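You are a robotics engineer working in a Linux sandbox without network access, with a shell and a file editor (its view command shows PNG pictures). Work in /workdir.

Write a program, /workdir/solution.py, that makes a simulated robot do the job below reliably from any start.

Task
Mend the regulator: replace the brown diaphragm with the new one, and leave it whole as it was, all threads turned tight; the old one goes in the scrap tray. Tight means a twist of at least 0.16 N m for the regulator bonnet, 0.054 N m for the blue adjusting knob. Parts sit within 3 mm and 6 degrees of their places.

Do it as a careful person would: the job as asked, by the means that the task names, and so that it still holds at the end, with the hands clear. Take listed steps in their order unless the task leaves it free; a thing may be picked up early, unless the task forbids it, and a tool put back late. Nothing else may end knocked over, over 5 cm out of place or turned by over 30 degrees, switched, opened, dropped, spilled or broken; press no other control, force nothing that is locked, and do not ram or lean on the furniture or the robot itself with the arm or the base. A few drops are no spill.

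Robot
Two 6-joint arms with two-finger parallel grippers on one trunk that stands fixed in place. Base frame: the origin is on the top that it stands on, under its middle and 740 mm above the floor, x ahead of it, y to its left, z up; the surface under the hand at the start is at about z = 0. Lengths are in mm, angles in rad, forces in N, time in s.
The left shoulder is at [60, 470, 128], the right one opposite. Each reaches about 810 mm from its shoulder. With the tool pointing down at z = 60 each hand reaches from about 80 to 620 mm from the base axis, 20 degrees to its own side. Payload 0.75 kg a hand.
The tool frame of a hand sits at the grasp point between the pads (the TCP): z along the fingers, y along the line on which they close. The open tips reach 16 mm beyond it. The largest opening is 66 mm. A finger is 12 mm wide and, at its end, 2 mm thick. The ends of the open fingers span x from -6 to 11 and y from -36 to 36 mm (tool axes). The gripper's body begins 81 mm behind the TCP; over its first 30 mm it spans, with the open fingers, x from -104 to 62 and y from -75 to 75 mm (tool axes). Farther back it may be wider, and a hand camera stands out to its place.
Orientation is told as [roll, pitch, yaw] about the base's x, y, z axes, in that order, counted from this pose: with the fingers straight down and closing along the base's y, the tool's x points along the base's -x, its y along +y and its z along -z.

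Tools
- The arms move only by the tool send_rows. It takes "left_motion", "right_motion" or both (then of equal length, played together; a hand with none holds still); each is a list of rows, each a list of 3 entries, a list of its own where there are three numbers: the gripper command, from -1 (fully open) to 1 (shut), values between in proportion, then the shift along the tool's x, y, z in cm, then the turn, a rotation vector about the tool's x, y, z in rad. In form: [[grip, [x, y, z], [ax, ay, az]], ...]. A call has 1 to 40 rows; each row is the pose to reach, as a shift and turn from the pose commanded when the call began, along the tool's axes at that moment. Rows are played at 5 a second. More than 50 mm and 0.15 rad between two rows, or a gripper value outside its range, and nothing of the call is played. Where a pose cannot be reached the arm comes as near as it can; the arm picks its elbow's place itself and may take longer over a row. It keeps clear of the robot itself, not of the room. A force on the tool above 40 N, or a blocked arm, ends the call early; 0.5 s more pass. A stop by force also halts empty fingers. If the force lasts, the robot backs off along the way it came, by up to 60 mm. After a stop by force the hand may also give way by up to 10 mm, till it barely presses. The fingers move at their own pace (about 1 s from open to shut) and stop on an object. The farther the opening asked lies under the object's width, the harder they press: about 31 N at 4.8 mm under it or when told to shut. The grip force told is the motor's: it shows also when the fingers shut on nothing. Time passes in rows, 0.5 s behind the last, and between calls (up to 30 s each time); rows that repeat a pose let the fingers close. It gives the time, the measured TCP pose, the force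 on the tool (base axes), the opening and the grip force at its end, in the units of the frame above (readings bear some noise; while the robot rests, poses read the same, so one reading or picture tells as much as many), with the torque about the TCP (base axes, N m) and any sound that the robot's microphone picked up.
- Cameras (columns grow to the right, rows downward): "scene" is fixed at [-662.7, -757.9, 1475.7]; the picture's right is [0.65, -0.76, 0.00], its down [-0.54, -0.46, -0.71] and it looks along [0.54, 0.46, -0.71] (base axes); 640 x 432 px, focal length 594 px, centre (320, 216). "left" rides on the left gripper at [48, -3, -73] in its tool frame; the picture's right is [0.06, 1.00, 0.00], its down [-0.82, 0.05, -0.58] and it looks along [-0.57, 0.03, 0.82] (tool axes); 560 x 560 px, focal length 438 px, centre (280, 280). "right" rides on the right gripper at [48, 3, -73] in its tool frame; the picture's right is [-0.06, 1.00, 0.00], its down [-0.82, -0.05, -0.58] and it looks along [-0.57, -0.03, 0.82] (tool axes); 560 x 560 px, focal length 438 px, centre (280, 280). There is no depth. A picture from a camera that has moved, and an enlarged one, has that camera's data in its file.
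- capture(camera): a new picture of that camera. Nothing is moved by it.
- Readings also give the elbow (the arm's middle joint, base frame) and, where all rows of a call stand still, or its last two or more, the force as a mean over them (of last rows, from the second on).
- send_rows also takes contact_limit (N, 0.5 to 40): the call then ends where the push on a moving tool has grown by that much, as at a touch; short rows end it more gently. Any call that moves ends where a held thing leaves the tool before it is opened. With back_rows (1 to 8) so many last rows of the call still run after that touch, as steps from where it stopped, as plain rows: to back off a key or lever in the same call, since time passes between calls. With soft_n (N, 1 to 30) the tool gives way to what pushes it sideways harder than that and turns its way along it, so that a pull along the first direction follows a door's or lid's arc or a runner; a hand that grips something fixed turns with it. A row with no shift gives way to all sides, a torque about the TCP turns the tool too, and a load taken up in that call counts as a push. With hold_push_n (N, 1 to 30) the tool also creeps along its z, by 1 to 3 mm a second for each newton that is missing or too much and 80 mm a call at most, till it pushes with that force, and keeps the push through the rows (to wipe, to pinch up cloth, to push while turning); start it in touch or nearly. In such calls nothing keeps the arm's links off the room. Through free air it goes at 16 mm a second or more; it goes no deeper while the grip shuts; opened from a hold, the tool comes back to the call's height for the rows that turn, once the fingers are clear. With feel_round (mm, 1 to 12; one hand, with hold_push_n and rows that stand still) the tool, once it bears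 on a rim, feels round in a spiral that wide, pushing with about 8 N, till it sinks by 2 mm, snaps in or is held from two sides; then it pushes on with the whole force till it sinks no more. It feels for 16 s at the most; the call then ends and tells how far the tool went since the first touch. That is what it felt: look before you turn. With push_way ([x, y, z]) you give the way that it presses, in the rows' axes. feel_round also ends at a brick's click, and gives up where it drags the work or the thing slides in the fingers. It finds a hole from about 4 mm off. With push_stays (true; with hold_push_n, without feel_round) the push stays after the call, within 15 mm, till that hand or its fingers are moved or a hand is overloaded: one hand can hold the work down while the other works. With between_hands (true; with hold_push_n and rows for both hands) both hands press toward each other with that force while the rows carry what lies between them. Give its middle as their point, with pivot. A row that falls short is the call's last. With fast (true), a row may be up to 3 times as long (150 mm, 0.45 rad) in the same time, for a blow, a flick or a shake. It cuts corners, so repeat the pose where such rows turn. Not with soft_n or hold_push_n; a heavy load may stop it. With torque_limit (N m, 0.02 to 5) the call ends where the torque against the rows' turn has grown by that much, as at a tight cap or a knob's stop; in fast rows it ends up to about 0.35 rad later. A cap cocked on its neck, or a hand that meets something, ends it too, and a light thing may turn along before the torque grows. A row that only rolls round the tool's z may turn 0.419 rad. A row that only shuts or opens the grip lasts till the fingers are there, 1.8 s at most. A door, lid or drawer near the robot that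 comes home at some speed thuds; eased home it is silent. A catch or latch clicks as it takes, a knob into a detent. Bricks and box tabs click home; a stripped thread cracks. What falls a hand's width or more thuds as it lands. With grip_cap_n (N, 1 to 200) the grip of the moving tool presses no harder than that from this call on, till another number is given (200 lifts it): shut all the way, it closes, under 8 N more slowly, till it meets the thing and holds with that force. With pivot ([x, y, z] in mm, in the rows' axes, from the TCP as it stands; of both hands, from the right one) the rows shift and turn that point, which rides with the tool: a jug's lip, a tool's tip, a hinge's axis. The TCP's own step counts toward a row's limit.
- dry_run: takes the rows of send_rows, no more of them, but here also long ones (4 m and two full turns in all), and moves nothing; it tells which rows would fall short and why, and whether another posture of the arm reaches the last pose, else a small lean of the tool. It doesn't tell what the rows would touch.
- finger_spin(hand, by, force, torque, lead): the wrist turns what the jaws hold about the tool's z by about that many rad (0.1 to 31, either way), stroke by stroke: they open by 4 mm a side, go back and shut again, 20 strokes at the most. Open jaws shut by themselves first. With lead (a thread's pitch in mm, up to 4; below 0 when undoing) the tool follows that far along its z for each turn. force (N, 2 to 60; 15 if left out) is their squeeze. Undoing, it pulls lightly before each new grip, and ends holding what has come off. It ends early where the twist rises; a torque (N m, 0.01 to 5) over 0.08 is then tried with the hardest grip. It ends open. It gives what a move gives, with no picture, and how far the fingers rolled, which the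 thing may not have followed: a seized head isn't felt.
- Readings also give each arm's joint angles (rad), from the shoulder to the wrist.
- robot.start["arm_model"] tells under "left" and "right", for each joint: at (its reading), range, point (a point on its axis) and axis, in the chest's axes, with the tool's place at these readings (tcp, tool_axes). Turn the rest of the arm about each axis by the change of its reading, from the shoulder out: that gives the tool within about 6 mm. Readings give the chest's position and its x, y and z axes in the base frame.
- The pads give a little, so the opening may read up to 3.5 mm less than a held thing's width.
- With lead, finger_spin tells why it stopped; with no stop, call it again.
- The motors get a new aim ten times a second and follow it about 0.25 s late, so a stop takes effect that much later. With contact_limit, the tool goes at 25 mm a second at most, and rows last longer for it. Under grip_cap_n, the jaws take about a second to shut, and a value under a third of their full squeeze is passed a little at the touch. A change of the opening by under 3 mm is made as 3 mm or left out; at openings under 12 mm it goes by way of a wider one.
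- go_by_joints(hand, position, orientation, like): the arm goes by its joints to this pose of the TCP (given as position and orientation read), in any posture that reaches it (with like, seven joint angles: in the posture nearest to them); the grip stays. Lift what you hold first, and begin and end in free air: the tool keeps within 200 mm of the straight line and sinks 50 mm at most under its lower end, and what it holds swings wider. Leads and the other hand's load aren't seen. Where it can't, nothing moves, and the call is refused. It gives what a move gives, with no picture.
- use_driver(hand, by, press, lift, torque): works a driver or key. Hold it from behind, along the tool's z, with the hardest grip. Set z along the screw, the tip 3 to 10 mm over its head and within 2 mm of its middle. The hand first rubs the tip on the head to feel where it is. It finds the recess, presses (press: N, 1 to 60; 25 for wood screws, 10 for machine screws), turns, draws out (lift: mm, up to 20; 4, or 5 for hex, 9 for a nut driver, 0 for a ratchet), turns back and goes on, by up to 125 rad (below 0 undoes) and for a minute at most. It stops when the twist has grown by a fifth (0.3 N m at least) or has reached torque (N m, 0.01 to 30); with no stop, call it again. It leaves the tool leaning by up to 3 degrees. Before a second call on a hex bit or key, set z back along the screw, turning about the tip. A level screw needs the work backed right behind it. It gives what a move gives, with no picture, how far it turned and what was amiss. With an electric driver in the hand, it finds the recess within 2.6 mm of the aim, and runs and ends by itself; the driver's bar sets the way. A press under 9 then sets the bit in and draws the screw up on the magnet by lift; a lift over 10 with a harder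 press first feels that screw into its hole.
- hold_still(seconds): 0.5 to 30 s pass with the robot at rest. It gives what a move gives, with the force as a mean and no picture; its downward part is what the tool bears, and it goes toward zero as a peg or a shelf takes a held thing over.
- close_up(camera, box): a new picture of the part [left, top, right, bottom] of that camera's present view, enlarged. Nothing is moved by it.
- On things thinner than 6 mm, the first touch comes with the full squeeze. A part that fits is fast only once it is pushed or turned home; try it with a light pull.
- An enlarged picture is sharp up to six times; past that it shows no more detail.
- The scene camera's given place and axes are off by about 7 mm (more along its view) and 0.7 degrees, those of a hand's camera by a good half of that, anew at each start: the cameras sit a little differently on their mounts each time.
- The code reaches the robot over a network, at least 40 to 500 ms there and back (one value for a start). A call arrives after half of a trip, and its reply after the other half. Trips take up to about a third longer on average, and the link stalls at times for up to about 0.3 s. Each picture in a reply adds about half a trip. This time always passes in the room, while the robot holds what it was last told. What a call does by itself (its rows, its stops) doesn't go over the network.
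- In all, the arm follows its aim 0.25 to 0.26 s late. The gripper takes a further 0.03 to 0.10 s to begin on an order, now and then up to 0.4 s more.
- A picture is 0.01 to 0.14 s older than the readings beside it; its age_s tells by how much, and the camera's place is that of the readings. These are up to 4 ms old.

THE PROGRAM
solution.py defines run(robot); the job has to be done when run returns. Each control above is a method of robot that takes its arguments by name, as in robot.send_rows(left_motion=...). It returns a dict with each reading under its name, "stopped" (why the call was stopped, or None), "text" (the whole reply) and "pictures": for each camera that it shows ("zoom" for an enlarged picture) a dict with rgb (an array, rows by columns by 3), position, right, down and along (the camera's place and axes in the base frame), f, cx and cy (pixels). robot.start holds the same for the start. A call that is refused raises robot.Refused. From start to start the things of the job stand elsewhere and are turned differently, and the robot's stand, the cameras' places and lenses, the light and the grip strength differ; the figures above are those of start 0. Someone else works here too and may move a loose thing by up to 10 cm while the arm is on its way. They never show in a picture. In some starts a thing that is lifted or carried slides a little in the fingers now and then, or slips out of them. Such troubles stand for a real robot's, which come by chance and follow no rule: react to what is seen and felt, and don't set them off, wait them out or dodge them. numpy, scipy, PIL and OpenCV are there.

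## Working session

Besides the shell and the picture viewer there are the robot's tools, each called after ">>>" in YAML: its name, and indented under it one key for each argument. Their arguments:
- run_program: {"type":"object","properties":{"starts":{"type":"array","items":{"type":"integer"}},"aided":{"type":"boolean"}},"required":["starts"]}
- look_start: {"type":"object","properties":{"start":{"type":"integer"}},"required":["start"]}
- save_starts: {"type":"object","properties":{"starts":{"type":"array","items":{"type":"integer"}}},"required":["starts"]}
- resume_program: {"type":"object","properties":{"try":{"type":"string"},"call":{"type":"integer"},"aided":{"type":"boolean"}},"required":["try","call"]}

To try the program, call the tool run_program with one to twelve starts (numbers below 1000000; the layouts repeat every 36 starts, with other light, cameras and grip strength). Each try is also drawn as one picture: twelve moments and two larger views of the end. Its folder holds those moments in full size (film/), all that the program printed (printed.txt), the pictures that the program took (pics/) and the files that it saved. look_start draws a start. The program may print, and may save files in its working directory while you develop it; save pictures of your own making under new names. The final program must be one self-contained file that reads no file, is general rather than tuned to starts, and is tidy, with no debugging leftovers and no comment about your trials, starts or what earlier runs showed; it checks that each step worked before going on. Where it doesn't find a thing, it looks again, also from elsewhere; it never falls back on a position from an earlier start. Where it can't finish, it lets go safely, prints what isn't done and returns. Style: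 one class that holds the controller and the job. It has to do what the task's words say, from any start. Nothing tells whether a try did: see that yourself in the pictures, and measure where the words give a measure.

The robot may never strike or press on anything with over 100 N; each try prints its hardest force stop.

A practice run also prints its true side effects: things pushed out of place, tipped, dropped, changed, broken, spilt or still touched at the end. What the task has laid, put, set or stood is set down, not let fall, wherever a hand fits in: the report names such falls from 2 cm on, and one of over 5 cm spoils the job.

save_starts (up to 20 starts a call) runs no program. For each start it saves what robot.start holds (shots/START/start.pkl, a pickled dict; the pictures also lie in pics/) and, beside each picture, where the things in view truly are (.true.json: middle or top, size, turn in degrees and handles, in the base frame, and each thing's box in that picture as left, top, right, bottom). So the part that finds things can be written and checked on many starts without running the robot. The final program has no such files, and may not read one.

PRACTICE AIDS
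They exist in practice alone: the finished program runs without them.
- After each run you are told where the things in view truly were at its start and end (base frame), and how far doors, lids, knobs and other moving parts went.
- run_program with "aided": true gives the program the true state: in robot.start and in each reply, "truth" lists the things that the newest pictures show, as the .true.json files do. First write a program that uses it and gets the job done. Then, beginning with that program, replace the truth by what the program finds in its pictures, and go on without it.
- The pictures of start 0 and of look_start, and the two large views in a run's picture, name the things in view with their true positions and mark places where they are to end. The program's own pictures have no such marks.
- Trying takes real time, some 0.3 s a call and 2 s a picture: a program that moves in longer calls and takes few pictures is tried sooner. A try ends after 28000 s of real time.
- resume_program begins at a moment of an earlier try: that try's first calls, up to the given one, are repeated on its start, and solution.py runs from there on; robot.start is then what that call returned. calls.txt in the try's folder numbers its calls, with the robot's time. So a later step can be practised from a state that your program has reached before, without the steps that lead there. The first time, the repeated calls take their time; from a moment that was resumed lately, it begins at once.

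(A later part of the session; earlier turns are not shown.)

```bash
cd /workdir && ls && wc -l main.py hook.py && sed -n 1,420p main.py
```

```text
bench.py
cal1.pkl
cal1.py
cal25.pkl
core.py
dbg.sh
dev
devlog.py
geo10.py
geo2.pkl
geo2.py
geo3.py
geo4.py
geo5.py
geo6.py
geo7.py
geo8.py
geo9.py
hook.py
ins.sh
last.sh
lay.py
ld.py
lib1.py
lib2.py
main.py
mk.sh
mont.py
ol.sh
old
pics
pics.py
rp.py
runs
shots
solution.py
start0
t1.py
t10.py
t11.py
t12.py
t13.py
t14.py
t15.py
t16.py
t17.py
t18.py
t19.py
t2.py
t20.py
t21.py
t22.py
t23.py
t24.py
t25.py
t26.py
t27.py
t28.py
t3.py
t4.py
t5.py
t6.py
t7.py
t8.py
t9.py
v
 1435 main.py
   66 hook.py
 1501 total
"""Replace the diaphragm of a pressure regulator, working with the left hand.

Lengths are in mm and angles in rad. Poses are 4 x 4 matrices in the base frame; a part's
own frame has its origin in the middle of its foot and z along its axis.
"""
import itertools
from contextlib import suppress
from functools import partial
from types import SimpleNamespace as Record

import cv2
import numpy as np
from numpy.linalg import inv, norm
from scipy.ndimage import distance_transform_edt, map_coordinates, maximum_filter
from scipy.optimize import least_squares
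from scipy.spatial.transform import Rotation

UP = np.array([0.0, 0.0, 1.0])
DOWN = np.diag([-1.0, 1.0, -1.0])
HANGING = np.diag([-1.0, 1.0, -1.0, 1.0])


# ---------------------------------------------------------------- geometry

def unit(vectors):
    return vectors / norm(vectors, axis=-1, keepdims=True)


def turn(vector):
    return cv2.Rodrigues(np.array(vector, float))[0]


def pose(position=(0, 0, 0), rotation=np.eye(3)):
    frame = np.eye(4)
    frame[:3, :3], frame[:3, 3] = rotation, position
    return frame


def upright(position, yaw=0.0):
    return pose(position, turn(yaw * UP))


def leaning(position, yaw, lean, way):
    """An upright frame whose foot is then swung by an angle toward a bearing."""
    return pose(position, turn([lean * np.sin(way), -lean * np.cos(way), 0]) @ turn(yaw * UP))


def raised(frame, height):
    return pose(height * UP) @ frame


def apply(frame, points):
    return np.asarray(points, float) @ frame[:3, :3].T + frame[:3, 3]


def difference(goal, frame):
    """Shift and rotation vector that lead from a frame to a goal."""
    rotation = Rotation.from_matrix(goal[:3, :3] @ frame[:3, :3].T)
    return np.r_[goal[:3, 3] - frame[:3, 3], rotation.as_rotvec()]


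def bearing(vector):
    return np.arctan2(vector[1], vector[0])


def tilt(frame):
    return np.arccos(min(1.0, abs(frame[2, 2])))


def apart(first, second):
    """Level distance between two poses."""
    return norm(first[:2, 3] - second[:2, 3])


def beside(points, cylinders):
    """Level distance from each point to each upright cylinder (x, y, radius, top)."""
    return norm(points[..., None, :2] - cylinders[:, :2], axis=-1) - cylinders[:, 2]


def clearance(points, cylinders):
    return np.maximum(beside(points, cylinders), points[:, 2:] - cylinders[:, 3]).min()


def read_pose(reply, side='left'):
    rotation = Rotation.from_euler('xyz', reply[side + '_orientation']).as_matrix()
    return pose(reply[side + '_position'], rotation @ DOWN)


def camera_pose(picture):
    axes = np.c_[picture['right'], picture['down'], picture['along']]
    return pose(picture['position'], Rotation.from_matrix(axes).as_matrix())


# ---------------------------------------------------------------- what things look like
# An outline lists points on a thing's edges as seen from an eye: each with its tangent, the
# colour plane that is high on its left ('any' where either side may be the brighter), and by
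# how much the real edge may stray.

CLOSE = 200  # from farther away, fine edges blur and are left out


def contrast(step):
    """The size of a step in colour, or a step in a single plane with its sign."""
    return norm(step, axis=2) if step.ndim == 3 else step


def segment(start, end, count, plane, slack=0.0):
    points = np.linspace(start, end, count)
    tangents = np.tile(unit(points[-1] - points[0]), (count, 1))
    return points, tangents, [plane] * count, [slack] * count


def arc(radius, centre, middle, span, count, plane, sense=1, slack=0.0):
    angles = middle + span * (np.arange(count) * 2 + 1 - count) / count
    spokes = np.c_[np.cos(angles), np.sin(angles), np.zeros(count)]
    return centre + radius * spokes, sense * np.cross(UP, spokes), [plane] * count, [slack] * count


def flanks(eye, radius, low, high, count, plane, slack=0.0):
    half = np.arccos(radius / max(radius, norm(eye[:2])))
    lines = []
    for side in (-1, 1):
        foot = turn((bearing(eye) + side * half) * UP) @ [radius, 0, 0]
        lines.append(segment(*(foot + low * UP, foot + high * UP)[::side], count, plane, slack))
    return lines


def join(edges):
    return [np.concatenate(column) for column in zip(*edges)]


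def clear_of(edge, eye, discs, depth=1):
    """An edge less the points seen through level discs (x, y, z, radius), out to a depth."""
    rays, discs = edge[0] - eye, np.array(discs, float)
    along = (discs[:, 2] - eye[2]) / rays[:, 2:]
    miss = norm(eye[:2] + rays[:, None, :2] * along[..., None] - discs[:, :2], axis=2)
    covered = ((along > 0) & (along < depth) & (miss < discs[:, 3])).any(1)
    return [np.array(column)[~covered] for column in edge]


def hub_outline(eye, metal):
    """A diaphragm's plate and peg, which stay in sight when it lies in the regulator."""
    near, far = bearing(eye), bearing(-eye)
    plate = [arc(15.2, 2.2 * UP, near, 1.3, 24, metal),
             clear_of(arc(15.4, 3.7 * UP, far, 1.7, 36, metal), eye, [(0, 0, 17, 7.4)])]
    details = [arc(17.25, 2.55 * UP, near, 1.4, 24, 'dark'),
               arc(7, 15.35 * UP, near, 0.7, 10, 'dark', -1, slack=0.15),
               arc(6.35, 18 * UP, near, np.pi, 20, 'any')]
    return join(plate + details if norm(eye) < CLOSE else plate)


def diaphragm_outline(eye, metal, rubber):
    return join([hub_outline(eye, metal),
                 arc(22, 0 * UP, bearing(eye), 1.55, 26, rubber, slack=0.25),
                 arc(22, 1.3 * UP, bearing(-eye), 1.55, 30, rubber)])


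def spring_outline(eye):
    edges = flanks(eye, 12.86, 6, 27, 10, 'green', 0.25)
    for height, end in ((2.5, 1), (30, -1)):
        over = np.copysign(1, eye[2] - height)
        wire, *rest = arc(11.3, height * UP, bearing(end * over * eye), 1.4, 26, 'green', over, 0.25)
        edges.append((wire + 1.6 * unit(np.cross(rest[0], eye - wire)), *rest))
    return join(edges)


def button_outline(eye):
    near, boss = bearing(eye), [(0, 0, z, 8) for z in (12, 16, 20)]
    return join([arc(7.5, 20.1 * UP, near, np.pi, 30, 'any'),
                 arc(7.5, 10.1 * UP, near, 1.1, 12, 'any'),
                 clear_of(arc(13.25, 10.1 * UP, near, np.pi, 40, 'any'), eye, boss),
                 arc(13.25, 6.1 * UP, near, 1.1, 18, 'any')])


def knob_outline(eye):
    near, far = bearing(eye), bearing(-eye)
    return join([arc(17.9, 100.1 * UP, far, 1.3, 40, 'blue'),
                 arc(17.9, 100.1 * UP, near, 1.5, 24, 'any'),
                 arc(19.6, 82 * UP, near, 1.1, 10, 'blue', slack=1.2),
                 *flanks(eye, 20.3, 84, 95, 5, 'blue', 0.8)])


def bonnet_outline(eye):
    return join([knob_outline(eye),
                 arc(19.45, 61.45 * UP, bearing(eye), 1.2, 24, 'any'),
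                 arc(16.92, 64.45 * UP, bearing(eye), 1.2, 24, 'any'),
                 arc(29.47, 2.4 * UP, bearing(eye), 1.1, 22, 'any')])


def gauge_outline(eye, centre=np.zeros(3)):
    return join([arc(22.1, centre, 0, np.pi, 36, 'white')])


def turned(outline, rotation, eye):
    """The outline of a thing that is turned about the middle of its foot."""
    points, tangents, *rest = outline(eye @ rotation)
    return points @ rotation.T, tangents @ rotation.T, *rest


def regulator_outline(eye):
    """The gauges' faces, the base plate and its lugs, less what the body hides."""
    edges = [gauge_outline(eye, centre) for centre in GAUGES]
    for side, (start, end, count, top, bevel) in itertools.product((-1, 1), PLATE):
        start, end = side * np.array([[*start, 0.0], [*end, 0.0]])
        out = np.cross(unit(end - start), UP)
        beyond = (eye - start) @ out
        wall = np.interp(beyond / eye[2], [0.1, 0.2], [0.4 * top, 0.7])
        shift = bevel * (unit(out * eye[2] - beyond * UP) - out)
        shift += UP * (wall + bevel if beyond > 0 else top - bevel)
        edges.append(segment(start + shift, end + shift, count, 'dark'))
    return clear_of(join(edges), eye, BODY)


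def finger_corners(gap, side):
    return FINGER * [1, side, 1] + [0, side * gap / 2, 0]


def finger_outline(eye, gap):
    edges = []
    for side, (first, count) in itertools.product((-1, 1), ((0, 20), (2, 10), (3, 24))):
        start, end = finger_corners(gap, side)[first:first + 2] - TIPS
        ends = (0.9 * start + 0.1 * end, 0.1 * start + 0.9 * end)
        edges.append(segment(*ends[::side], count, 'dark'))
    return join(edges)


# The regulator: gauge faces, plate edges (from, to, points, height, bevel), and its bulk as
# level discs (x, y, z, radius).
GAUGES = np.array([[62.07, -52.05, 51.5], [62.07, 52.05, 51.5]])
PLATE = [((40, -41), (40, 41), 24, 11.7, 1.5), ((36, 45), (16, 45), 8, 11.7, 1.5),
         ((-16, 45), (-36, 45), 8, 11.7, 1.5), ((12, 50), (12, 64), 6, 3.2, 0),
         ((-12, 64), (-12, 50), 6, 3.2, 0), ((9, 66.9), (-9, 66.9), 7, 3.2, 0)]
BODY = np.array(
    [(0, 0, z, 31 if z < 80 else 22.5) for z in range(15, 153, 8)]
    + [(0, y, z, 15 if -80 < y < -60 else 9) for y in range(-96, 52, 7) for z in (33, 40, 47)]
    + [(*gauge[:2] * share, 40, 7) for gauge in GAUGES for share in np.arange(0.35, 0.75, 0.06)]
    + [(*gauge[:2], z, 26) for gauge in GAUGES for z in (32, 40, 48)], float)

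# What the arm must keep clear of, as upright cylinders (x, y, radius, top): the opened
# regulator in its own frame, the leaflet leaning back from its foot, and the camera mast.
BULK = [(0, 0, 32, 62), (0, 0, 56, 12), (0, 45, 12, 50), (0, -45, 12, 50), (0, -66, 16, 55),
        (0, -78, 17, 55), (0, -97, 10, 50), *((*gauge[:2], 26, 53) for gauge in GAUGES)]
LEAFLET = [(x, y, 20, min(270, 1.9 * (x + 20)))
           for x in range(20, 171, 30) for y in range(-200, 201, 25)]
MAST = [(0, 0, 48, 45), (0, 0, 28, 900)]

# The loose parts.
#   pinch, width: where the pads take hold, and the jaws' gap there
#   sink: how far the part may slide down in the fingers
#   seat, proud: height of its foot in the regulator, and how much higher it may seem to sit
#   gates, play: heights at which it could catch going in, and how well it has to be centred
#   drop: the height at which it is let go
#   core: what shows of its outline in the regulator
#   colour: a ring on it (radius, height), and the plane and range of that ring's colour
#   rests: how it can lie fallen over (lean, height of its foot, bearings from the outward one)
RIM = 62
DIAPHRAGM = dict(radius=22, height=18, pinch=13, width=14, opening=34, squeeze=200, sink=3,
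                 seat=57, proud=1.5, gates=[RIM], play=0.5, drop=59.5, rests=[])
NEW = Record(name='new diaphragm', **DIAPHRAGM, colour=(19, 1, 'brown', -0.5, 0.14),
             outline=partial(diaphragm_outline, metal='brass', rubber='black'),
             core=partial(hub_outline, metal='brass'))
OLD = Record(name='brown diaphragm', **DIAPHRAGM, colour=(19, 1, 'brown', 0.14, np.inf),
             outline=partial(diaphragm_outline, metal='pale', rubber='brown'),
             core=partial(hub_outline, metal='pale'))
SPRING = Record(name='spring', radius=13, height=32, pinch=17, width=26, opening=46, squeeze=18,
                sink=8, seat=61, proud=2.5, gates=[75, RIM], play=0.7, drop=61,
                outline=spring_outline, core=spring_outline, colour=(11, 16, 'pale', 0.6, np.inf),
                rests=[(np.pi / 2, 13, np.linspace(-1.47, 1.47, 16))])
BUTTON = Record(name='spring button', radius=13, height=20, pinch=18, width=15, opening=36,
                squeeze=200, sink=3, seat=87, proud=1.5, gates=[93], play=0.7, drop=87.5,
                outline=button_outline, core=button_outline, colour=(10, 10, 'yellow', -0.06, 0.06),
                rests=[(0.75, 4.7, np.linspace(-3, 3, 20))])
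BONNET = Record(name='bonnet', radius=30, height=100, pinch=43, width=39, opening=60, squeeze=200,
                sink=38, seat=56, proud=2.5, gates=[110, 76, RIM], play=0.6, drop=56,
                outline=bonnet_outline, core=bonnet_outline, colour=(12, 100, 'blue', 0.1, np.inf),
                rests=[])
TRAY = Record(name='scrap tray', radius=70, height=30, floor=4)

# The threads, and the height of the bonnet's foot when it is tight. pinch is a height over the
# table; brake is the twist that ends a stroke, twist the reading to turn up to, and least the
# reading that still proves the thread tight.
PITCH, CLOSED = 1.5, 52
KNOB_THREAD = Record(name='knob', pinch=137, turns=2, brake=0.06, twist=0.2, least=0.14)
BONNET_THREAD = Record(name='bonnet', pinch=97, turns=3.4, brake=0.12, twist=0.28, least=0.23)

# The hand, in the tool frame: a finger's corners, the tips, the middle of the pads, points on
# the outside of a shut finger and on the camera and body, and the camera's free line of sight.
FINGER = np.array([[13.5, 11.4, -10], [8.4, -0.4, 16], [6, 0, 16], [-2.1, -0.1, 16],
                   [-22.4, 5.6, -40]])
TIPS = np.array([0.0, 0.0, 16.0])
PADS = np.array([0.0, 0.0, 10.0])
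FINGER_HULL = np.array([(-4, 2, 16), (9, 2, 16), (-12, 12, -10), (14, 12, -10), (-22, 22, -35),
                        (20, 22, -35), (-35, 0, -58), (-35, 30, -58), (25, 30, -58)])
HULL = np.array([(x, y, -58) for x in (45, 75) for y in (-23, 0, 23)]
                + [(x, y, -81) for x in (-104, -60, -20, 20, 62) for y in (-75, -35, 0, 35, 75)])
GAZE = unit(np.array([-0.37, 0.0, 0.93]))

# The arm: its moving joints, how far friction holds each behind its command, how far a step
# scatters, the room kept to the ends of the ranges, and what is added to that for a grasp.
JOINTS = [0, 1, 3, 4, 5, 6]
FRICTION = np.array([2.2, 11, 9, 3.8, 5, 2.5]) / 1000
SCATTER = np.array([1.4, 1.8, 1.8, 2.0, 2.4, 2.0]) / 1000
MARGIN = np.array([0.01, 0.1, 0.3, 0.1, 0.06, 0.1])
SPARE = np.array([0.02, 0.05, 0.12, 0.05, 0.03, 0.1])
WAIST_RANGE = (-1.1, 1.328)  # farther round, the arm meets its own stand
WRIST, REACH, LIMB_RADIUS = -200 * UP, 606, 50
LEANS = np.arange(0, 0.8, 0.07)
UPRIGHT = 0.09  # the most that a part may lean in the fingers when it is fitted
FALLEN = 0.45  # a part that leans more is taken with the hand leaning the same way

# How far (mm) edges are sought in the successive rounds of fitting a part.
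CLOSING_IN = [4, 2.5, 1.5, 0.8, 0.6]

# Survey stations (x, y, yaw) that between them show all the table the left hand can reach.
SAFE_HEIGHT = 300
STATIONS = [(210, 400, -1.57), (160, 280, -1.57), (200, 90, -1.57), (280, 0, -1.57),
            (170, 260, -2.7), (190, 270, 0), (190, 60, 0), (300, 170, 0), (230, 380, 0.8),
            (200, 600, 0.8)]
MAP_CORNER, MAP_CELL, MAP_SIZE = np.array([-150.0, -350.0, 0.0]), 2.0, (400, 560)


class RegulatorRepair:
    """Drives the left arm by sight and carries out the repair."""

    def __init__(self, robot):
        start = robot.start
        self.robot = robot
        self.model = start['arm_model']['left']
        self.chest = pose(start['chest position'], np.transpose(start['chest axes']))
        self.shoulder = apply(self.chest, self.model['point'][1])
        self.limits = np.array([WAIST_RANGE, *np.array(self.model['range'])[JOINTS[1:]]]).T
        self.offsets = np.zeros(6)
        self.sag, self.drag = np.array([0, -0.006, 0, 0, 0, 0]), FRICTION
        self.aim = read_pose(start)
        self.grip = -1.0
        self.mount = self.read_mount = inv(self.aim) @ camera_pose(start['pictures']['left'])
        self.gain = np.ones(3, np.float32)
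        self.table = np.zeros(MAP_SIZE[::-1])
        self.clutter = self.table < 0
        self.view = self.regulator = self.leaflet = self.closed_height = self.open_height = None
        self.places, self.blocked, self.bumps = {}, [], 0
        self.held = self.in_hand = self.grasped = None
        self.note(start)

    # ------------------------------------------------------------ kinematics

    def chain(self, joints):
        """The tool's pose at these joint angles, and its Jacobian."""
        frame, axes, points = self.chest, [], []
        for angle, index in zip(joints, JOINTS):
            axis, point = unit(np.array(self.model['axis'][index])), self.model['point'][index]
            axes.append(frame[:3, :3] @ axis)
            points.append(apply(frame, point))
            rotation = turn(axis * (angle - self.model['at'][index]))
            frame = frame @ pose(point - rotation @ point, rotation)
        u, _, v = np.linalg.svd(np.transpose(self.model['tool_axes']))
        tool = frame @ pose(self.model['tcp'], u @ v)
        return tool, np.c_[np.cross(axes, tool[:3, 3] - points), axes].T

    def solve(self, goal, joints):
        """The joint angles, near these, that put the tool at the goal."""
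        for _ in range(40):
            tool, jacobian = self.chain(joints)
            step = np.linalg.lstsq(jacobian, difference(goal, tool), rcond=None)[0]
            joints = joints + step / max(1.0, abs(step).max() / 0.3)
            if abs(step).max() < 1e-5:
                break
        return joints

    def posture(self, goal, margin=MARGIN):
        """True joint angles for a goal, or None where it is not comfortably in reach."""
        wrist = apply(goal, WRIST) - self.shoulder
        low, high = self.limits + self.offsets + [margin, -margin]
        waist = -bearing(wrist)
        if norm(wrist) > REACH or waist > high[0] + 0.02:
            return None
        roll = (waist + bearing(-goal[:3, 0]) + np.pi) % (2 * np.pi) - np.pi
        joints = self.solve(goal, np.array([waist, 0.0, 1.5, 0.0, 1.5, roll]))
        inside = (joints > low).all() and (joints < high).all()
        return joints if inside and norm(difference(goal, self.chain(joints)[0])) < 0.1 else None

    @property
    def tool(self):
        return self.chain(self.joints + self.offsets)[0]

    def attitudes(self, point, yaw):
        """Tool poses at a point: straight down, then leaning more and more, outward or inward."""
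        ways = bearing(point - self.shoulder) - np.array([0, 0.8, 1.6])
        return (leaning(point, yaw, lean, way) @ HANGING for lean in LEANS for way in ways)

    def stance(self, point, yaw):
        """The most upright pose in which the tool reaches a point, or None."""
        tools = self.attitudes(np.array(point, float), yaw)
        return next((tool for tool in tools if self.posture(tool) is not None), None)

    def admits(self, goal):
        """Whether the robot itself finds the way to a goal free of its own body."""
        path = np.linspace(self.joints, self.posture(goal) - self.offsets, 7)[1:]
        verdict = self.robot.dry_run(left_motion=self.rows(self.steps(path)))
        return 'fall short' not in verdict['text']

    # ------------------------------------------------------------ motion

    def note(self, reply):
        self.reply = reply
        self.joints = self.solve(read_pose(reply), np.take(reply['left_joint angles'], JOINTS))

    def steps(self, commands):
        """The shifts and turns that lead from the commanded pose to these joint angles."""
        steps = np.array([difference(inv(self.aim) @ self.chain(command)[0], np.eye(4))
                          for command in commands])
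        for before, rotation in zip(steps[:, 3:], steps[1:, 3:]):
            if norm(rotation - before) > np.pi:
                rotation *= 1 - 2 * np.pi / norm(rotation)
        return steps

    def rows(self, steps):
        return [[self.grip, (step[:3] / 10).tolist(), step[3:].tolist()] for step in steps]

    def play(self, steps, **options):
```

```bash
cd /workdir && sed -n 420,930p main.py
```

```text
    def play(self, steps, **options):
        """Send steps to the arm; True if all were played."""
        self.note(self.robot.send_rows(left_motion=self.rows(steps), **options))
        self.aim = self.aim @ pose(steps[-1][:3], turn(steps[-1][3:]))
        if self.reply['stopped'] or 'as far as' in self.reply['text']:
            self.aim = read_pose(self.reply)
            self.bumps += 'force on the tool' in self.reply['text']
            return False
        return True

    def follow(self, path, moving, learning):
        """Lead the joints along a path, each command ahead by the lag that its joint will have."""
        origin = self.joints
        way = np.sign(np.diff(path, axis=0, prepend=[origin])) * moving
        commands = np.clip(path + self.sag + way * self.drag, *self.limits)
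        for first in range(0, len(commands), 24):
            if not self.play(self.steps(commands[first:first + 24])):
                if not self.reply['stopped']:
                    back = self.steps([origin])
                    self.play(back / max(1, norm(back[0, :3]) / 30, norm(back[0, 3:]) / 0.12))
                return False
        short = learning * np.clip(path[-1] - self.joints, -0.007, 0.007)
        self.sag = np.clip(self.sag + 0.7 * short, -0.018, 0.018)
        self.drag = np.clip(self.drag + 0.3 * short * way[-1], 0.4 * FRICTION, 1.8 * FRICTION)
        return True

    def move(self, goal, pace=25.0):
        """Take the tool to a goal on a straight line, easing in and out."""
        start, here = self.joints + self.offsets, self.tool[:3, 3]
        end = None if goal is None else self.posture(goal)
        if end is None:
            return False
        change = end - start
        swing = abs(change[[0, 3, 5]]).sum() + abs(change[1] + change[2] + change[4])
        count = int(1.6 * max(norm(goal[:3, 3] - here) / pace, swing / 0.1)) + 2
        path = []
        for share in (1 - np.cos(np.linspace(0, np.pi, count + 1)[1:])) / 2:
            joints = start + share * change
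            waypoint = pose(here + share * (goal[:3, 3] - here), self.chain(joints)[0][:3, :3])
            path.append(self.solve(waypoint, joints) - self.offsets)
        return self.follow(np.array(path), abs(change) > 0.001, 0.6)

    def nudge(self, joints, moving, learning=0.0, pace=0.012):
        count = int(abs(joints - self.joints).max() / pace) + 1
        return self.follow(np.linspace(self.joints, joints, count + 1)[1:], moving, learning)

    def relax(self):
        """Command the arm to where it stands, so that it no longer presses."""
        self.nudge(self.joints, False)

    def settle(self, goal, across, along, point=PADS, tries=10):
        """Bring a point of the tool to where the goal has it, within these tolerances.

        Every joint that moves adds some scatter, so each step uses as few as will do.
        """
        def worst(error):
            return max(norm(error[:2]), abs(error[2]), norm(error[3:5]), abs(error[5]))

        weights = 1 / np.array([across, across, along, 0.03, 0.03, 0.08])
        stuck, distances = np.zeros(6), [0.0]
        for remaining in range(tries, -1, -1):
            tool, jacobian = self.chain(self.joints + self.offsets)
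            jacobian[:3] += np.cross(jacobian[3:].T, tool[:3, :3] @ point).T
            jacobian *= weights[:, None]
            error = difference(goal @ pose(point), tool @ pose(point)) * weights
            if worst(error) < 1:
                return True
            distances.append(norm(error[:3] / weights[:3]))
            if not remaining or distances[-1] > 25 or min(distances[-3:]) > 3:
                return False
            options = []
            for chosen in list(itertools.product((False, True), repeat=6))[1:]:
                chosen, change = np.array(chosen), np.zeros(6)
                change[chosen] = np.linalg.lstsq(jacobian[:, chosen], error, rcond=None)[0]
                left = jacobian @ change - error
                scatter = (jacobian ** 2).sum(0) @ (SCATTER ** 2 * chosen + (0.05 * change) ** 2)
                if worst(left) < 0.85:
                    options.append((2 * left @ left + scatter + 0.05 * chosen.sum(), change))
            change, before = min(options, key=lambda option: option[0])[1], self.joints
            boost = np.where(stuck * change > 0, 0.6 * stuck * SCATTER, 0)
            if not self.nudge(before + change + boost, change != 0, 0.3):
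                return False
            idle = (self.joints - before) * np.sign(change) < 0.4 * abs(change)
            stuck = idle * (np.sign(change) + stuck * (stuck * change > 0))

    def swing(self, rise, joints, point):
        """The turn of the shoulder alone that lifts a point of the tool by this much."""
        tool, jacobian = self.chain(joints)
        lever = jacobian[:3, 1] + np.cross(jacobian[3:, 1], tool[:3, :3] @ point)
        return np.eye(6)[1] * rise / lever[2]

    def creep(self, height, point):
        """Lower a point of the tool by the shoulder alone; False if something bears it up."""
        start, stalls = self.joints, 0
        for _ in range(10):
            before = apply(self.tool, point)[2]
            if before < height + 0.4:
                return True
            depth = min(3.0, before - height + 0.3)
            change = self.swing(-depth - 1.5 * stalls, self.joints + self.offsets, point)
            target = np.where(change, self.joints + change, start)
            moved = self.nudge(target, change != 0, pace=0.005)
            stalls = stalls + 1 if before - apply(self.tool, point)[2] < 0.25 * depth else 0
            if not moved or stalls > 2:
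                break
        return False

    def roll(self, angle, pace=0.4, advance=0.0, **options):
        """Roll the tool about its axis, clockwise from above, and advance along it."""
        shares = np.linspace(0, 1, int(np.ceil(abs(angle) / pace)) + 1)[1:]
        return self.play(np.outer(shares, [0, 0, advance, 0, 0, angle]), **options)

    def open(self, width):
        self.grip = max(-1.0, 1 - width / 33)
        self.held = self.in_hand = None
        self.play(np.zeros((1, 6)))

    def shut(self, squeeze):
        self.grip = 1.0
        self.play(np.zeros((2, 6)), grip_cap_n=squeeze)

    def gripping(self, width):
        return abs(self.reply['left_finger_gap'] - width) < 4

    def clear_right_hand(self):
        """Send the right hand to its own side if it stands over the left hand's table."""
        for _ in range(3):
            tool = read_pose(self.reply, 'right')
            if tool[1, 3] < -350:
                return
            aside = [min(tool[0, 3], 280), -self.shoulder[1], max(tool[2, 3], SAFE_HEIGHT - 20)]
            path = apply(inv(tool), np.linspace(tool[:3, 3], aside, 25)[1:])
            rows = [[-1, (point / 10).tolist(), [0, 0, 0]] for point in path]
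            self.note(self.robot.send_rows(right_motion=rows))

    # ------------------------------------------------------------ keeping clear

    def obstacles(self, ignore=()):
        """The known things on the table as upright cylinders (x, y, radius, top)."""
        found = [(*apply(self.regulator, [x, y, 0])[:2], *size) for x, y, *size in BULK]
        if self.leaflet is not None:
            found += [(*apply(self.leaflet, [x, y, 0])[:2], *size) for x, y, *size in LEAFLET]
        for part in (NEW, OLD, SPRING, BUTTON, BONNET, TRAY):
            if part.name in self.places and part not in (*ignore, self.held):
                x, y, z = self.places[part.name][:3, 3]
                found.append((x, y, part.radius, z + part.height))
        return np.array(found)

    @staticmethod
    def hull(gap):
        """Points on the outside of the hand, in the tool frame."""
        finger = FINGER_HULL + [0, gap / 2, 0]
        return np.r_[HULL, finger, finger * [1, -1, 1]]

    def limbs(self, tool):
        """Points along the middle of the forearm and the wrist."""
        wrist = apply(tool, WRIST)
        span = wrist - self.shoulder
        bend = np.sqrt(max(0, REACH ** 2 - span @ span)) * unit(np.cross(np.cross(span, UP), span))
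        elbow = self.shoulder + (span + bend) / 2
        return np.r_[np.linspace(elbow, wrist, 8), apply(tool, [0.65 * WRIST])]

    def crowding(self, tool, gap, things):
        """A cost for the hand opening here: near known things or the robot, or over clutter."""
        points = apply(tool, self.hull(gap))
        body = points[:len(HULL)]
        room = min(clearance(points, np.r_[things, MAST, [(*self.shoulder[:2], 90, 400)]]),
                   clearance(self.limbs(tool), things) - LIMB_RADIUS, body[:, 2].min() - 10)
        over = self.mapped(self.clutter, body) * np.where(body[:, 2] < 60, 3, 0.5)
        return max(0, 4.5 - room / 5) ** 3 + over.sum()

    def travel(self, goal):
        """Go up, across and down to a goal, no higher than it takes to clear what is between."""
        end = self.posture(goal)
        if end is None:
            return False
        here, hull = self.tool, self.hull(self.reply['left_finger_gap'])
        if self.held:
            foot = arc(self.held.radius, -self.held.sink * UP, 0, np.pi, 8, None)[0]
            hull = np.r_[hull, apply(self.in_hand, foot)]
        things = self.obstacles()
        height = 0.0
        for position, joints in zip(np.linspace(here[:3, 3], goal[:3, 3], 30),
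                                    np.linspace(self.joints + self.offsets, end, 30)):
            points = apply(pose(position * [1, 1, 0], self.chain(joints)[0][:3, :3]), hull)
            floor = np.where(beside(points, things) < 20, things[:, 3], 15).max(1)
            height = max(height, (floor + 10 + 30 * self.bumps - points[:, 2]).max())
        pace = 18.0 if self.held else 28.0
        for corner in (here, goal):
            if corner[2, 3] < height - 3:
                over = raised(corner, height - corner[2, 3])
                if self.posture(over) is None:
                    over = self.stance(over[:3, 3], bearing(-corner[:3, 0]))
                if not self.move(over, pace):
                    return False
        return self.move(goal, pace)

    # ------------------------------------------------------------ pictures

    def look(self):
        picture = self.robot.capture(camera='left')['pictures']['left']
        joints = self.solve(camera_pose(picture) @ inv(self.read_mount), self.joints)
        centre = np.array([picture['cx'], picture['cy']]) - 0.5
        self.view = Record(rgb=picture['rgb'], focal=picture['f'], centre=centre, joints=joints,
                           gap=self.reply['left_finger_gap'])
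        return self.develop(self.view)

    def develop(self, view):
        """Give a view its camera pose and its colour planes, blank where the fingers are."""
        view.tool = self.chain(view.joints + self.offsets)[0]
        view.camera = view.tool @ self.mount
        image = view.rgb.astype(np.float32) / self.gain
        red, green, blue = np.moveaxis(image, 2, 0) / (cv2.blur(image.mean(2), (41, 41)) + 30)
        warmth, rust = red - blue, 3 * red - 4.65 * green + 1.65 * blue
        view.planes = dict(
            any=0.7 * np.dstack([red, green, blue]), dark=-0.6 * (red + green), white=blue, blue=-warmth,
            green=2 * green - red - blue, black=-0.6 * (red + green) - 1.5 * warmth,
            brown=rust, pale=-rust, brass=2 * np.minimum(warmth, 0.3) + 0.3 * red,
            yellow=(green - blue) / (red + green + blue + 0.1))
        fingers = np.zeros(red.shape, np.uint8)
        for side in (-1, 1):
            edge = self.project(view, apply(view.tool, finger_corners(view.gap, side)))
            edge[[0, 4]] = edge[[1, 3]] + 3000 * unit(edge[[0, 4]] - edge[[1, 3]])
            cv2.fillPoly(fingers, [np.int32(edge)], 1)
        view.free = 1 - cv2.dilate(fingers, np.ones((9, 9), np.uint8))
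        return view

    @staticmethod
    def project(view, points):
        local = apply(inv(view.camera), points)
        return local[..., :2] / local[..., 2:] * view.focal + view.centre

    @staticmethod
    def flatten(view, image, corner, cell, size):
        """An image resampled on a level grid that begins at a corner; zero outside the picture."""
        lens = np.c_[view.focal * np.eye(3, 2), [*view.centre, 1]]
        grid = np.array([[cell, 0, corner[0]], [0, cell, corner[1]], [0, 0, corner[2]], [0, 0, 1]])
        return cv2.warpPerspective(image, lens @ inv(view.camera)[:3] @ grid, size,
                                   flags=cv2.INTER_LINEAR | cv2.WARP_INVERSE_MAP)

    def scan(self, view, outline, centre, half):
        """How well (0 to 1) an outline matches at best on the level of a centre, and where."""
        eye = view.camera[:3, 3] - centre
        edges = outline(eye)
        signed = edges[2] != 'any'
        points, tangents, planes, _ = (column[signed | ~signed.any()] for column in edges)
        inward = 2.2 * unit(np.cross(eye - points, tangents))
        corner, size = centre - [half, half, 0], (int(2 * half / 1.5) + 1,) * 2
        score = 0
        for point, shift, plane in zip(points[::2] + corner, inward[::2], planes[::2]):
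            inner, outer = (self.flatten(view, view.planes[plane], point + side * shift, 1.5, size)
                            for side in (1, -1))
            free = self.flatten(view, view.free, point, 1.5, size)
            score = score + np.clip(contrast(inner - outer) / 0.2, -0.5, 1) * free
        row, column = np.unravel_index(score.argmax(), score.shape)
        return score.max() / len(points[::2]), corner + 1.5 * np.array([column, row, 0])

    def candidates(self, view, outline, centre, reach):
        """Scores and likely places of an outline within reach of a centre, the best first."""
        tiles = np.arange(-round(reach / 100 - 0.01), round(reach / 100 - 0.01) + 1) * 100.0
        found = []
        for x, y in itertools.product(tiles, tiles):
            local = apply(inv(view.camera), centre + [x, y, 0])
            if norm(local[:2]) < local[2] + 60 and local[2] > 60:
                found.append(self.scan(view, outline, centre + [x, y, 0], min(reach, 50)))
        return sorted((hit for hit in found if hit[0] > 0.35), key=lambda hit: -hit[0])

    def edges(self, view, frame, outline, reach):
        """Seek each edge point across its edge: whether found, where, and the edge's normal."""
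        points, tangents, planes, _ = outline
        pixels = self.project(view, apply(frame, points))
        along = unit(self.project(view, apply(frame, points + 0.1 * tangents)) - pixels)
        normals = np.c_[-along[:, 1], along[:, 0]]
        offsets = np.arange(-reach - 1, reach + 1.01, 0.5)
        slopes = np.zeros((len(points), len(offsets) - 4))
        for plane in set(planes):
            own = planes == plane
            across = pixels[own, None] + normals[own, None] * offsets[:, None]
            profile = sum(cv2.remap(view.planes[plane], np.float32(across + slide * along[own, None]),
                                    None, cv2.INTER_LINEAR, borderMode=cv2.BORDER_REPLICATE)
                          for slide in (-1, 0, 1)) / 3
            slopes[own] = contrast(profile[:, :-4] - profile[:, 4:])
        best = np.clip(slopes.argmax(1), 1, slopes.shape[1] - 2)
        before, peak, after = (slopes[np.arange(len(best)), best + step] for step in (-1, 0, 1))
        fraction = np.clip((before - after) / (2 * (before - 2 * peak + after) - 1e-9), -1, 1)
        found = (peak > 0.06) & (peak >= before) & (peak >= after)
        return found, pixels + normals * (offsets[best + 2] + fraction / 2)[:, None], normals

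    def fit(self, view, shape, guess, spread, reaches, pivot=np.eye(4), masked=True):
        """Refine a pose until the outline lies on the picture's edges.

        spread tells how far the guess may be off, along and about its own axes through the
        pivot. The result holds the pose and the number and share of points that met an edge.
        """
        frame, prior = guess, 1 / np.square(spread)
        for reach in reaches:
            eye = apply(inv(frame), view.camera[:3, 3])
            outline, scale = shape(eye), view.focal / norm(eye)
            pixels = self.project(view, apply(frame, outline[0]))
            seen = ((pixels > 3) & (pixels < np.array(view.free.shape[::-1]) - 4)).all(1)
            if masked:
                seen[seen] = view.free[tuple(pixels[seen].astype(int).T[::-1])]
            if seen.sum() < 15:
                return Record(pose=guess, hits=0, share=0.0)
            outline = [column[seen] for column in outline]
            points, slack = outline[0], outline[3] * scale
            found, targets, normals = self.edges(
                view, frame, outline, max(2, round(reach * scale + slack.max())))
            for _ in range(4):
                relative = inv(view.camera) @ frame
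                local = apply(relative, points)
                misses = ((self.project(view, apply(frame, points)) - targets) * normals).sum(1)
                slopes = np.c_[normals, -(normals * local[:, :2]).sum(1) / local[:, 2]]
                slopes = slopes * view.focal / local[:, 2:] @ relative[:3, :3]
                jacobian = np.c_[slopes, np.cross(points - pivot[:3, 3], slopes)]
                weights = found / (max(0.4, reach * scale / 6) ** 2 + slack ** 2 + misses ** 2) / 4
                strayed = difference(inv(guess @ pivot) @ frame @ pivot, np.eye(4))
                step = -np.linalg.solve(jacobian.T @ (jacobian * weights[:, None]) + np.diag(prior),
                                        jacobian.T @ (weights * misses) + prior * strayed)
                frame = frame @ pivot @ pose(step[:3], turn(step[3:])) @ inv(pivot)
        good = found & (abs(misses) < max(1.0, 0.4 * scale) + 1.5 * slack)
        return Record(pose=frame, hits=good.sum(), share=good.mean())

    def chart(self, view):
        """Add this view's votes to the table's map: above 0 is bare, below 0 is cluttered."""
        shade = cv2.GaussianBlur(view.planes['dark'], (0, 0), 1.2)
        slope = np.hypot(cv2.Sobel(shade, -1, 1, 0), cv2.Sobel(shade, -1, 0, 1)) / 8
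        busy = (slope > 0.035) | (abs(view.planes['blue']) > 0.25) | (view.planes['green'] > 0.2)
        marks = np.where(cv2.dilate(np.uint8(busy), np.ones((5, 5), np.uint8)), -1, 1)
        marks = np.float32(marks * cv2.erode(view.free, np.ones((15, 15), np.uint8)))
        flat = self.flatten(view, marks, MAP_CORNER, MAP_CELL, MAP_SIZE)
        local = apply(inv(view.camera), self.cells())
        update = (abs(flat) > 0.9) & (local[..., 2] > 0.8 * norm(local, axis=2) - 20)
        update &= norm(local, axis=2) < 1.5 * view.camera[2, 3]
        self.table[update] += np.where(flat[update] > 0, 1, -1.6)
        self.clutter = maximum_filter(self.table < 0, 15)

    @staticmethod
    def cells():
        columns, rows = np.meshgrid(*map(np.arange, MAP_SIZE))
        return MAP_CORNER + MAP_CELL * np.stack([columns, rows, 0 * rows], 2)

    @staticmethod
    def mapped(chart, points):
        """A map's values at these points."""
        cells = (points[..., :2] - MAP_CORNER[:2]) / MAP_CELL
        return map_coordinates(chart, np.moveaxis(cells, -1, 0)[::-1], order=0)

    def find_leaflet(self):
        """The leaflet's foot, if any: a long straight edge of clutter behind the regulator."""
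        grid = np.moveaxis(np.mgrid[50:400:2.0, -500:501:10.0, 0:1], 0, -1)[:, :, 0]
        longest = 18
        for yaw in np.arange(-0.7, 0.7, 0.015):
            points = apply(self.regulator @ upright([0, 0, 0], yaw), grid)
            marks = np.sign(self.mapped(self.table, points))
            edge = 1.0 * ((marks[:-4] > 0) & (marks[4:] < 0)) - (marks[4:] > 0)
            length = cv2.filter2D(edge, -1, np.ones((1, 43)), borderType=cv2.BORDER_CONSTANT)
            if length.max() > longest:
                longest = length.max()
                foot = points[4:].reshape(-1, 3)[length.argmax()]
                self.leaflet = upright(foot, bearing(self.regulator[:3, 0]) + yaw)

    def vantage(self, target, distance, yaw):
        """A tool pose from which the camera sees a target, clear of the fingers."""
        for tool in self.attitudes(target, yaw):
            tool[:3, 3] -= tool[:3, :3] @ (self.mount[:3, 3] + distance * GAZE)
            tool[2, 3] = max(tool[2, 3], SAFE_HEIGHT - 20)
            if self.posture(tool) is not None:
                return tool
        return None

    def survey(self, near=None):
        """Views from the survey stations, beginning with those closest to a place."""
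        stations = STATIONS if near is None else sorted(STATIONS, key=lambda station: norm(
            apply(upright([*station[:2], 0], station[2]), [90, 0, 0])[:2] - near[:2, 3]))
        for x, y, yaw in stations:
            self.ascend(SAFE_HEIGHT - 40)
            if self.move(self.stance([x, y, SAFE_HEIGHT], yaw)):
                yield self.look()

    def ascend(self, height):
        tool = self.tool
        if tool[2, 3] < height:
            self.move(self.stance([*tool[:2, 3], height], bearing(-tool[:3, 0])))

    @staticmethod
    def underfoot(view, height=0.0):
        """The point at this height that the camera's gaze falls on."""
        gaze = view.tool[:3, :3] @ GAZE
        return view.camera[:3, 3] + gaze * (height - view.camera[2, 3]) / gaze[2]

    # ------------------------------------------------------------ the regulator

    def spot_regulator(self, view):
        """The regulator's pose in a view, known by its gauges, knob and plate, or None."""
        guesses = [] if self.regulator is None else [self.regulator]
        centre, reach = self.underfoot(view, GAUGES[0, 2]), 120 if guesses else 220
        faces = [place for _, place in self.candidates(view, gauge_outline, centre, reach)[:5]]
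        knobs = [place for _, place in self.candidates(view, knob_outline, centre, reach)[:2]]
        for knob, face, gauge in itertools.product(knobs, faces, GAUGES):
            if abs(norm(face - knob) - norm(gauge[:2])) < 14:
                guesses.append(upright(face, bearing(face - knob) - bearing(gauge)) @ pose(-gauge))
        for first, second in itertools.permutations(faces, 2):
            if abs(norm(second - first) - norm(GAUGES[1] - GAUGES[0])) < 10:
                between = upright((first + second) / 2, bearing(second - first) - np.pi / 2)
                guesses.append(between @ pose(-GAUGES.mean(0)))
        fits = [self.fit(view, regulator_outline, guess, [15, 15, 15, 0.06, 0.06, 0.06],
                         [7, 5, 3, 2, 1]) for guess in guesses]
        fits = [fit for fit in fits if fit.share > 0.72 and fit.hits > 60]
        return max(fits, key=lambda fit: fit.hits).pose if fits else None

    def find_regulator(self):
        for view in itertools.chain(self.survey(), self.survey()):
            middle = np.median(view.rgb[:180].reshape(-1, 3), axis=0)
            self.gain = np.float32(middle / middle.mean())
            found = self.spot_regulator(self.develop(view))
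            if found is not None:
                self.regulator = upright([*found[:2, 3], 0], bearing(found[:3, 0]))
                return
        raise RuntimeError('the regulator was not found')

    def calibrate(self):
        """Learn the joints' offsets and the camera's mount from views round the regulator."""
        views, sights = [], []
        rolls = (0.6, 1.5, 2.3, 1.1, 0.0, -0.8, -1.6, -2.4, -1.9, -1.1, -0.4, 0.4)
        leans = itertools.cycle(((0, 0), (0.2, 0), (0, 0.2), (-0.2, 0), (0, -0.2)))
        for roll, lean in zip(rolls * 2, leans):
            target = apply(self.regulator, [25, 0, 40])
            rotation = turn([*lean, 0]) @ turn((roll + bearing(target - self.shoulder)) * UP) @ DOWN
            tool = pose(target - rotation @ (self.mount[:3, 3] + 290 * GAZE), rotation)
            if not self.move(raised(tool, max(0.0, 220 - tool[2, 3]))):
                continue
            views.append(self.look())
            found = self.spot_regulator(views[-1])
            if found is not None:
                sights.append((views[-1].joints, inv(views[-1].camera) @ found))
                self.adjust(sights, None)
            if len(sights) == len(rolls):
                break
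        if len(sights) < 6:
            raise RuntimeError('the regulator could not be seen well enough')
        self.adjust(sights, self.find_fingertips(views))
        for view in views:
            self.chart(self.develop(view))

    def find_fingertips(self, views):
        """The point between the fingertips in the camera's frame, from the views' mean picture."""
        view = self.develop(Record(**{**vars(views[0]), 'rgb': np.mean([v.rgb for v in views], 0)}))
        fit = self.fit(view, partial(finger_outline, gap=view.gap), view.tool @ pose(TIPS),
                       [5, 5, 5, 0.005, 0.005, 0.005], [9, 6, 3, 1.5, 0.7, 0.4], masked=False)
        return apply(inv(view.camera), fit.pose[:3, 3]) if fit.share > 0.7 else None

    def adjust(self, sights, fingertips):
        """Fit offsets, mount and the regulator's place to all sightings."""
        def unpack(x):
            mount = pose(self.read_mount[:3, 3] + x[6:9], turn(x[9:12]) @ self.read_mount[:3, :3])
            return x[:6], mount, upright(x[12:15], x[15])

        def misses(x):
            offsets, mount, regulator = unpack(x)
            terms = [difference(self.chain(joints + offsets)[0] @ mount @ seen, regulator)
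                     / [0.5, 0.5, 0.5, 0.003, 0.003, 0.003] for joints, seen in sights]
            if fingertips is not None:
                terms.append((apply(mount, fingertips) - TIPS) / 0.3)
            expected = np.repeat([0.012, 0.05, 4, 0.006], 3)
            return np.r_[np.concatenate(terms), x[:12] / expected, x[14]]

        best = np.r_[self.offsets, difference(self.mount, self.read_mount),
                     self.regulator[:3, 3], bearing(self.regulator[:3, 0])]
        scale = np.r_[np.repeat([0.01, 0.01, 1, 0.01, 1], 3), 0.01]
        for loss in ('soft_l1', 'cauchy'):
            best = least_squares(misses, best, x_scale=scale, loss=loss, f_scale=2, max_nfev=20).x
        self.offsets, self.mount, self.regulator = unpack(best)

    def site(self, view):
        """The regulator's pose as this close view shows it, free of the arm's own small errors."""
        fit = self.fit(view, regulator_outline, self.regulator, [1.5, 1.5, 1, 0.002, 0.002, 0.006],
                       [3, 1.5, 0.8, 0.6])
        return fit.pose if fit.hits > 20 and fit.share > 0.6 else self.regulator

    def mounted(self, place):
        return apart(place, self.regulator) < 20 and place[2, 3] > 40

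    def seated(self, part, place):
        """Whether a pose, taken from the last view, is the part's own in the regulator."""
        place = inv(self.site(self.view)) @ place
        level = -2.5 < place[2, 3] - part.seat < part.proud and tilt(place) < 0.06
        return level and norm(place[:2, 3]) < 2

    def binned(self, place):
        return apart(place, self.places[TRAY.name]) < 40 and place[2, 3] < 20

    # ------------------------------------------------------------ finding parts

    def detect(self, view, part, near, reach):
        """A part's pose in a view, within reach of a place, or None."""
        if part is TRAY:
            return self.detect_tray(view, near[:3, 3], reach)
        if self.mounted(near):
            seat = raised(self.site(view), part.seat)
            fit = self.fit(view, part.core, seat, [1, 1, 1, 0.05, 0.05, 0.001], CLOSING_IN[1:])
            if fit.share > 0.55 and fit.hits > 35:
                level = upright([*fit.pose[:2, 3], seat[2, 3]])
                return level if self.seated(part, fit.pose) else fit.pose
        best, best_share = None, 0.55
        for guess in self.guesses(view, part, near, reach):
            shape = part.core if self.mounted(guess) else self.unhidden(part.outline, guess)
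            fit = self.fit(view, shape, guess, [4, 4, 2.5, 0.08, 0.08, 0.001], CLOSING_IN,
                           pose(part.height / 2 * UP))
            if fit.share > best_share and fit.hits > 35 and not self.mistaken(view, part, fit.pose):
                best, best_share = fit.pose, fit.share
```

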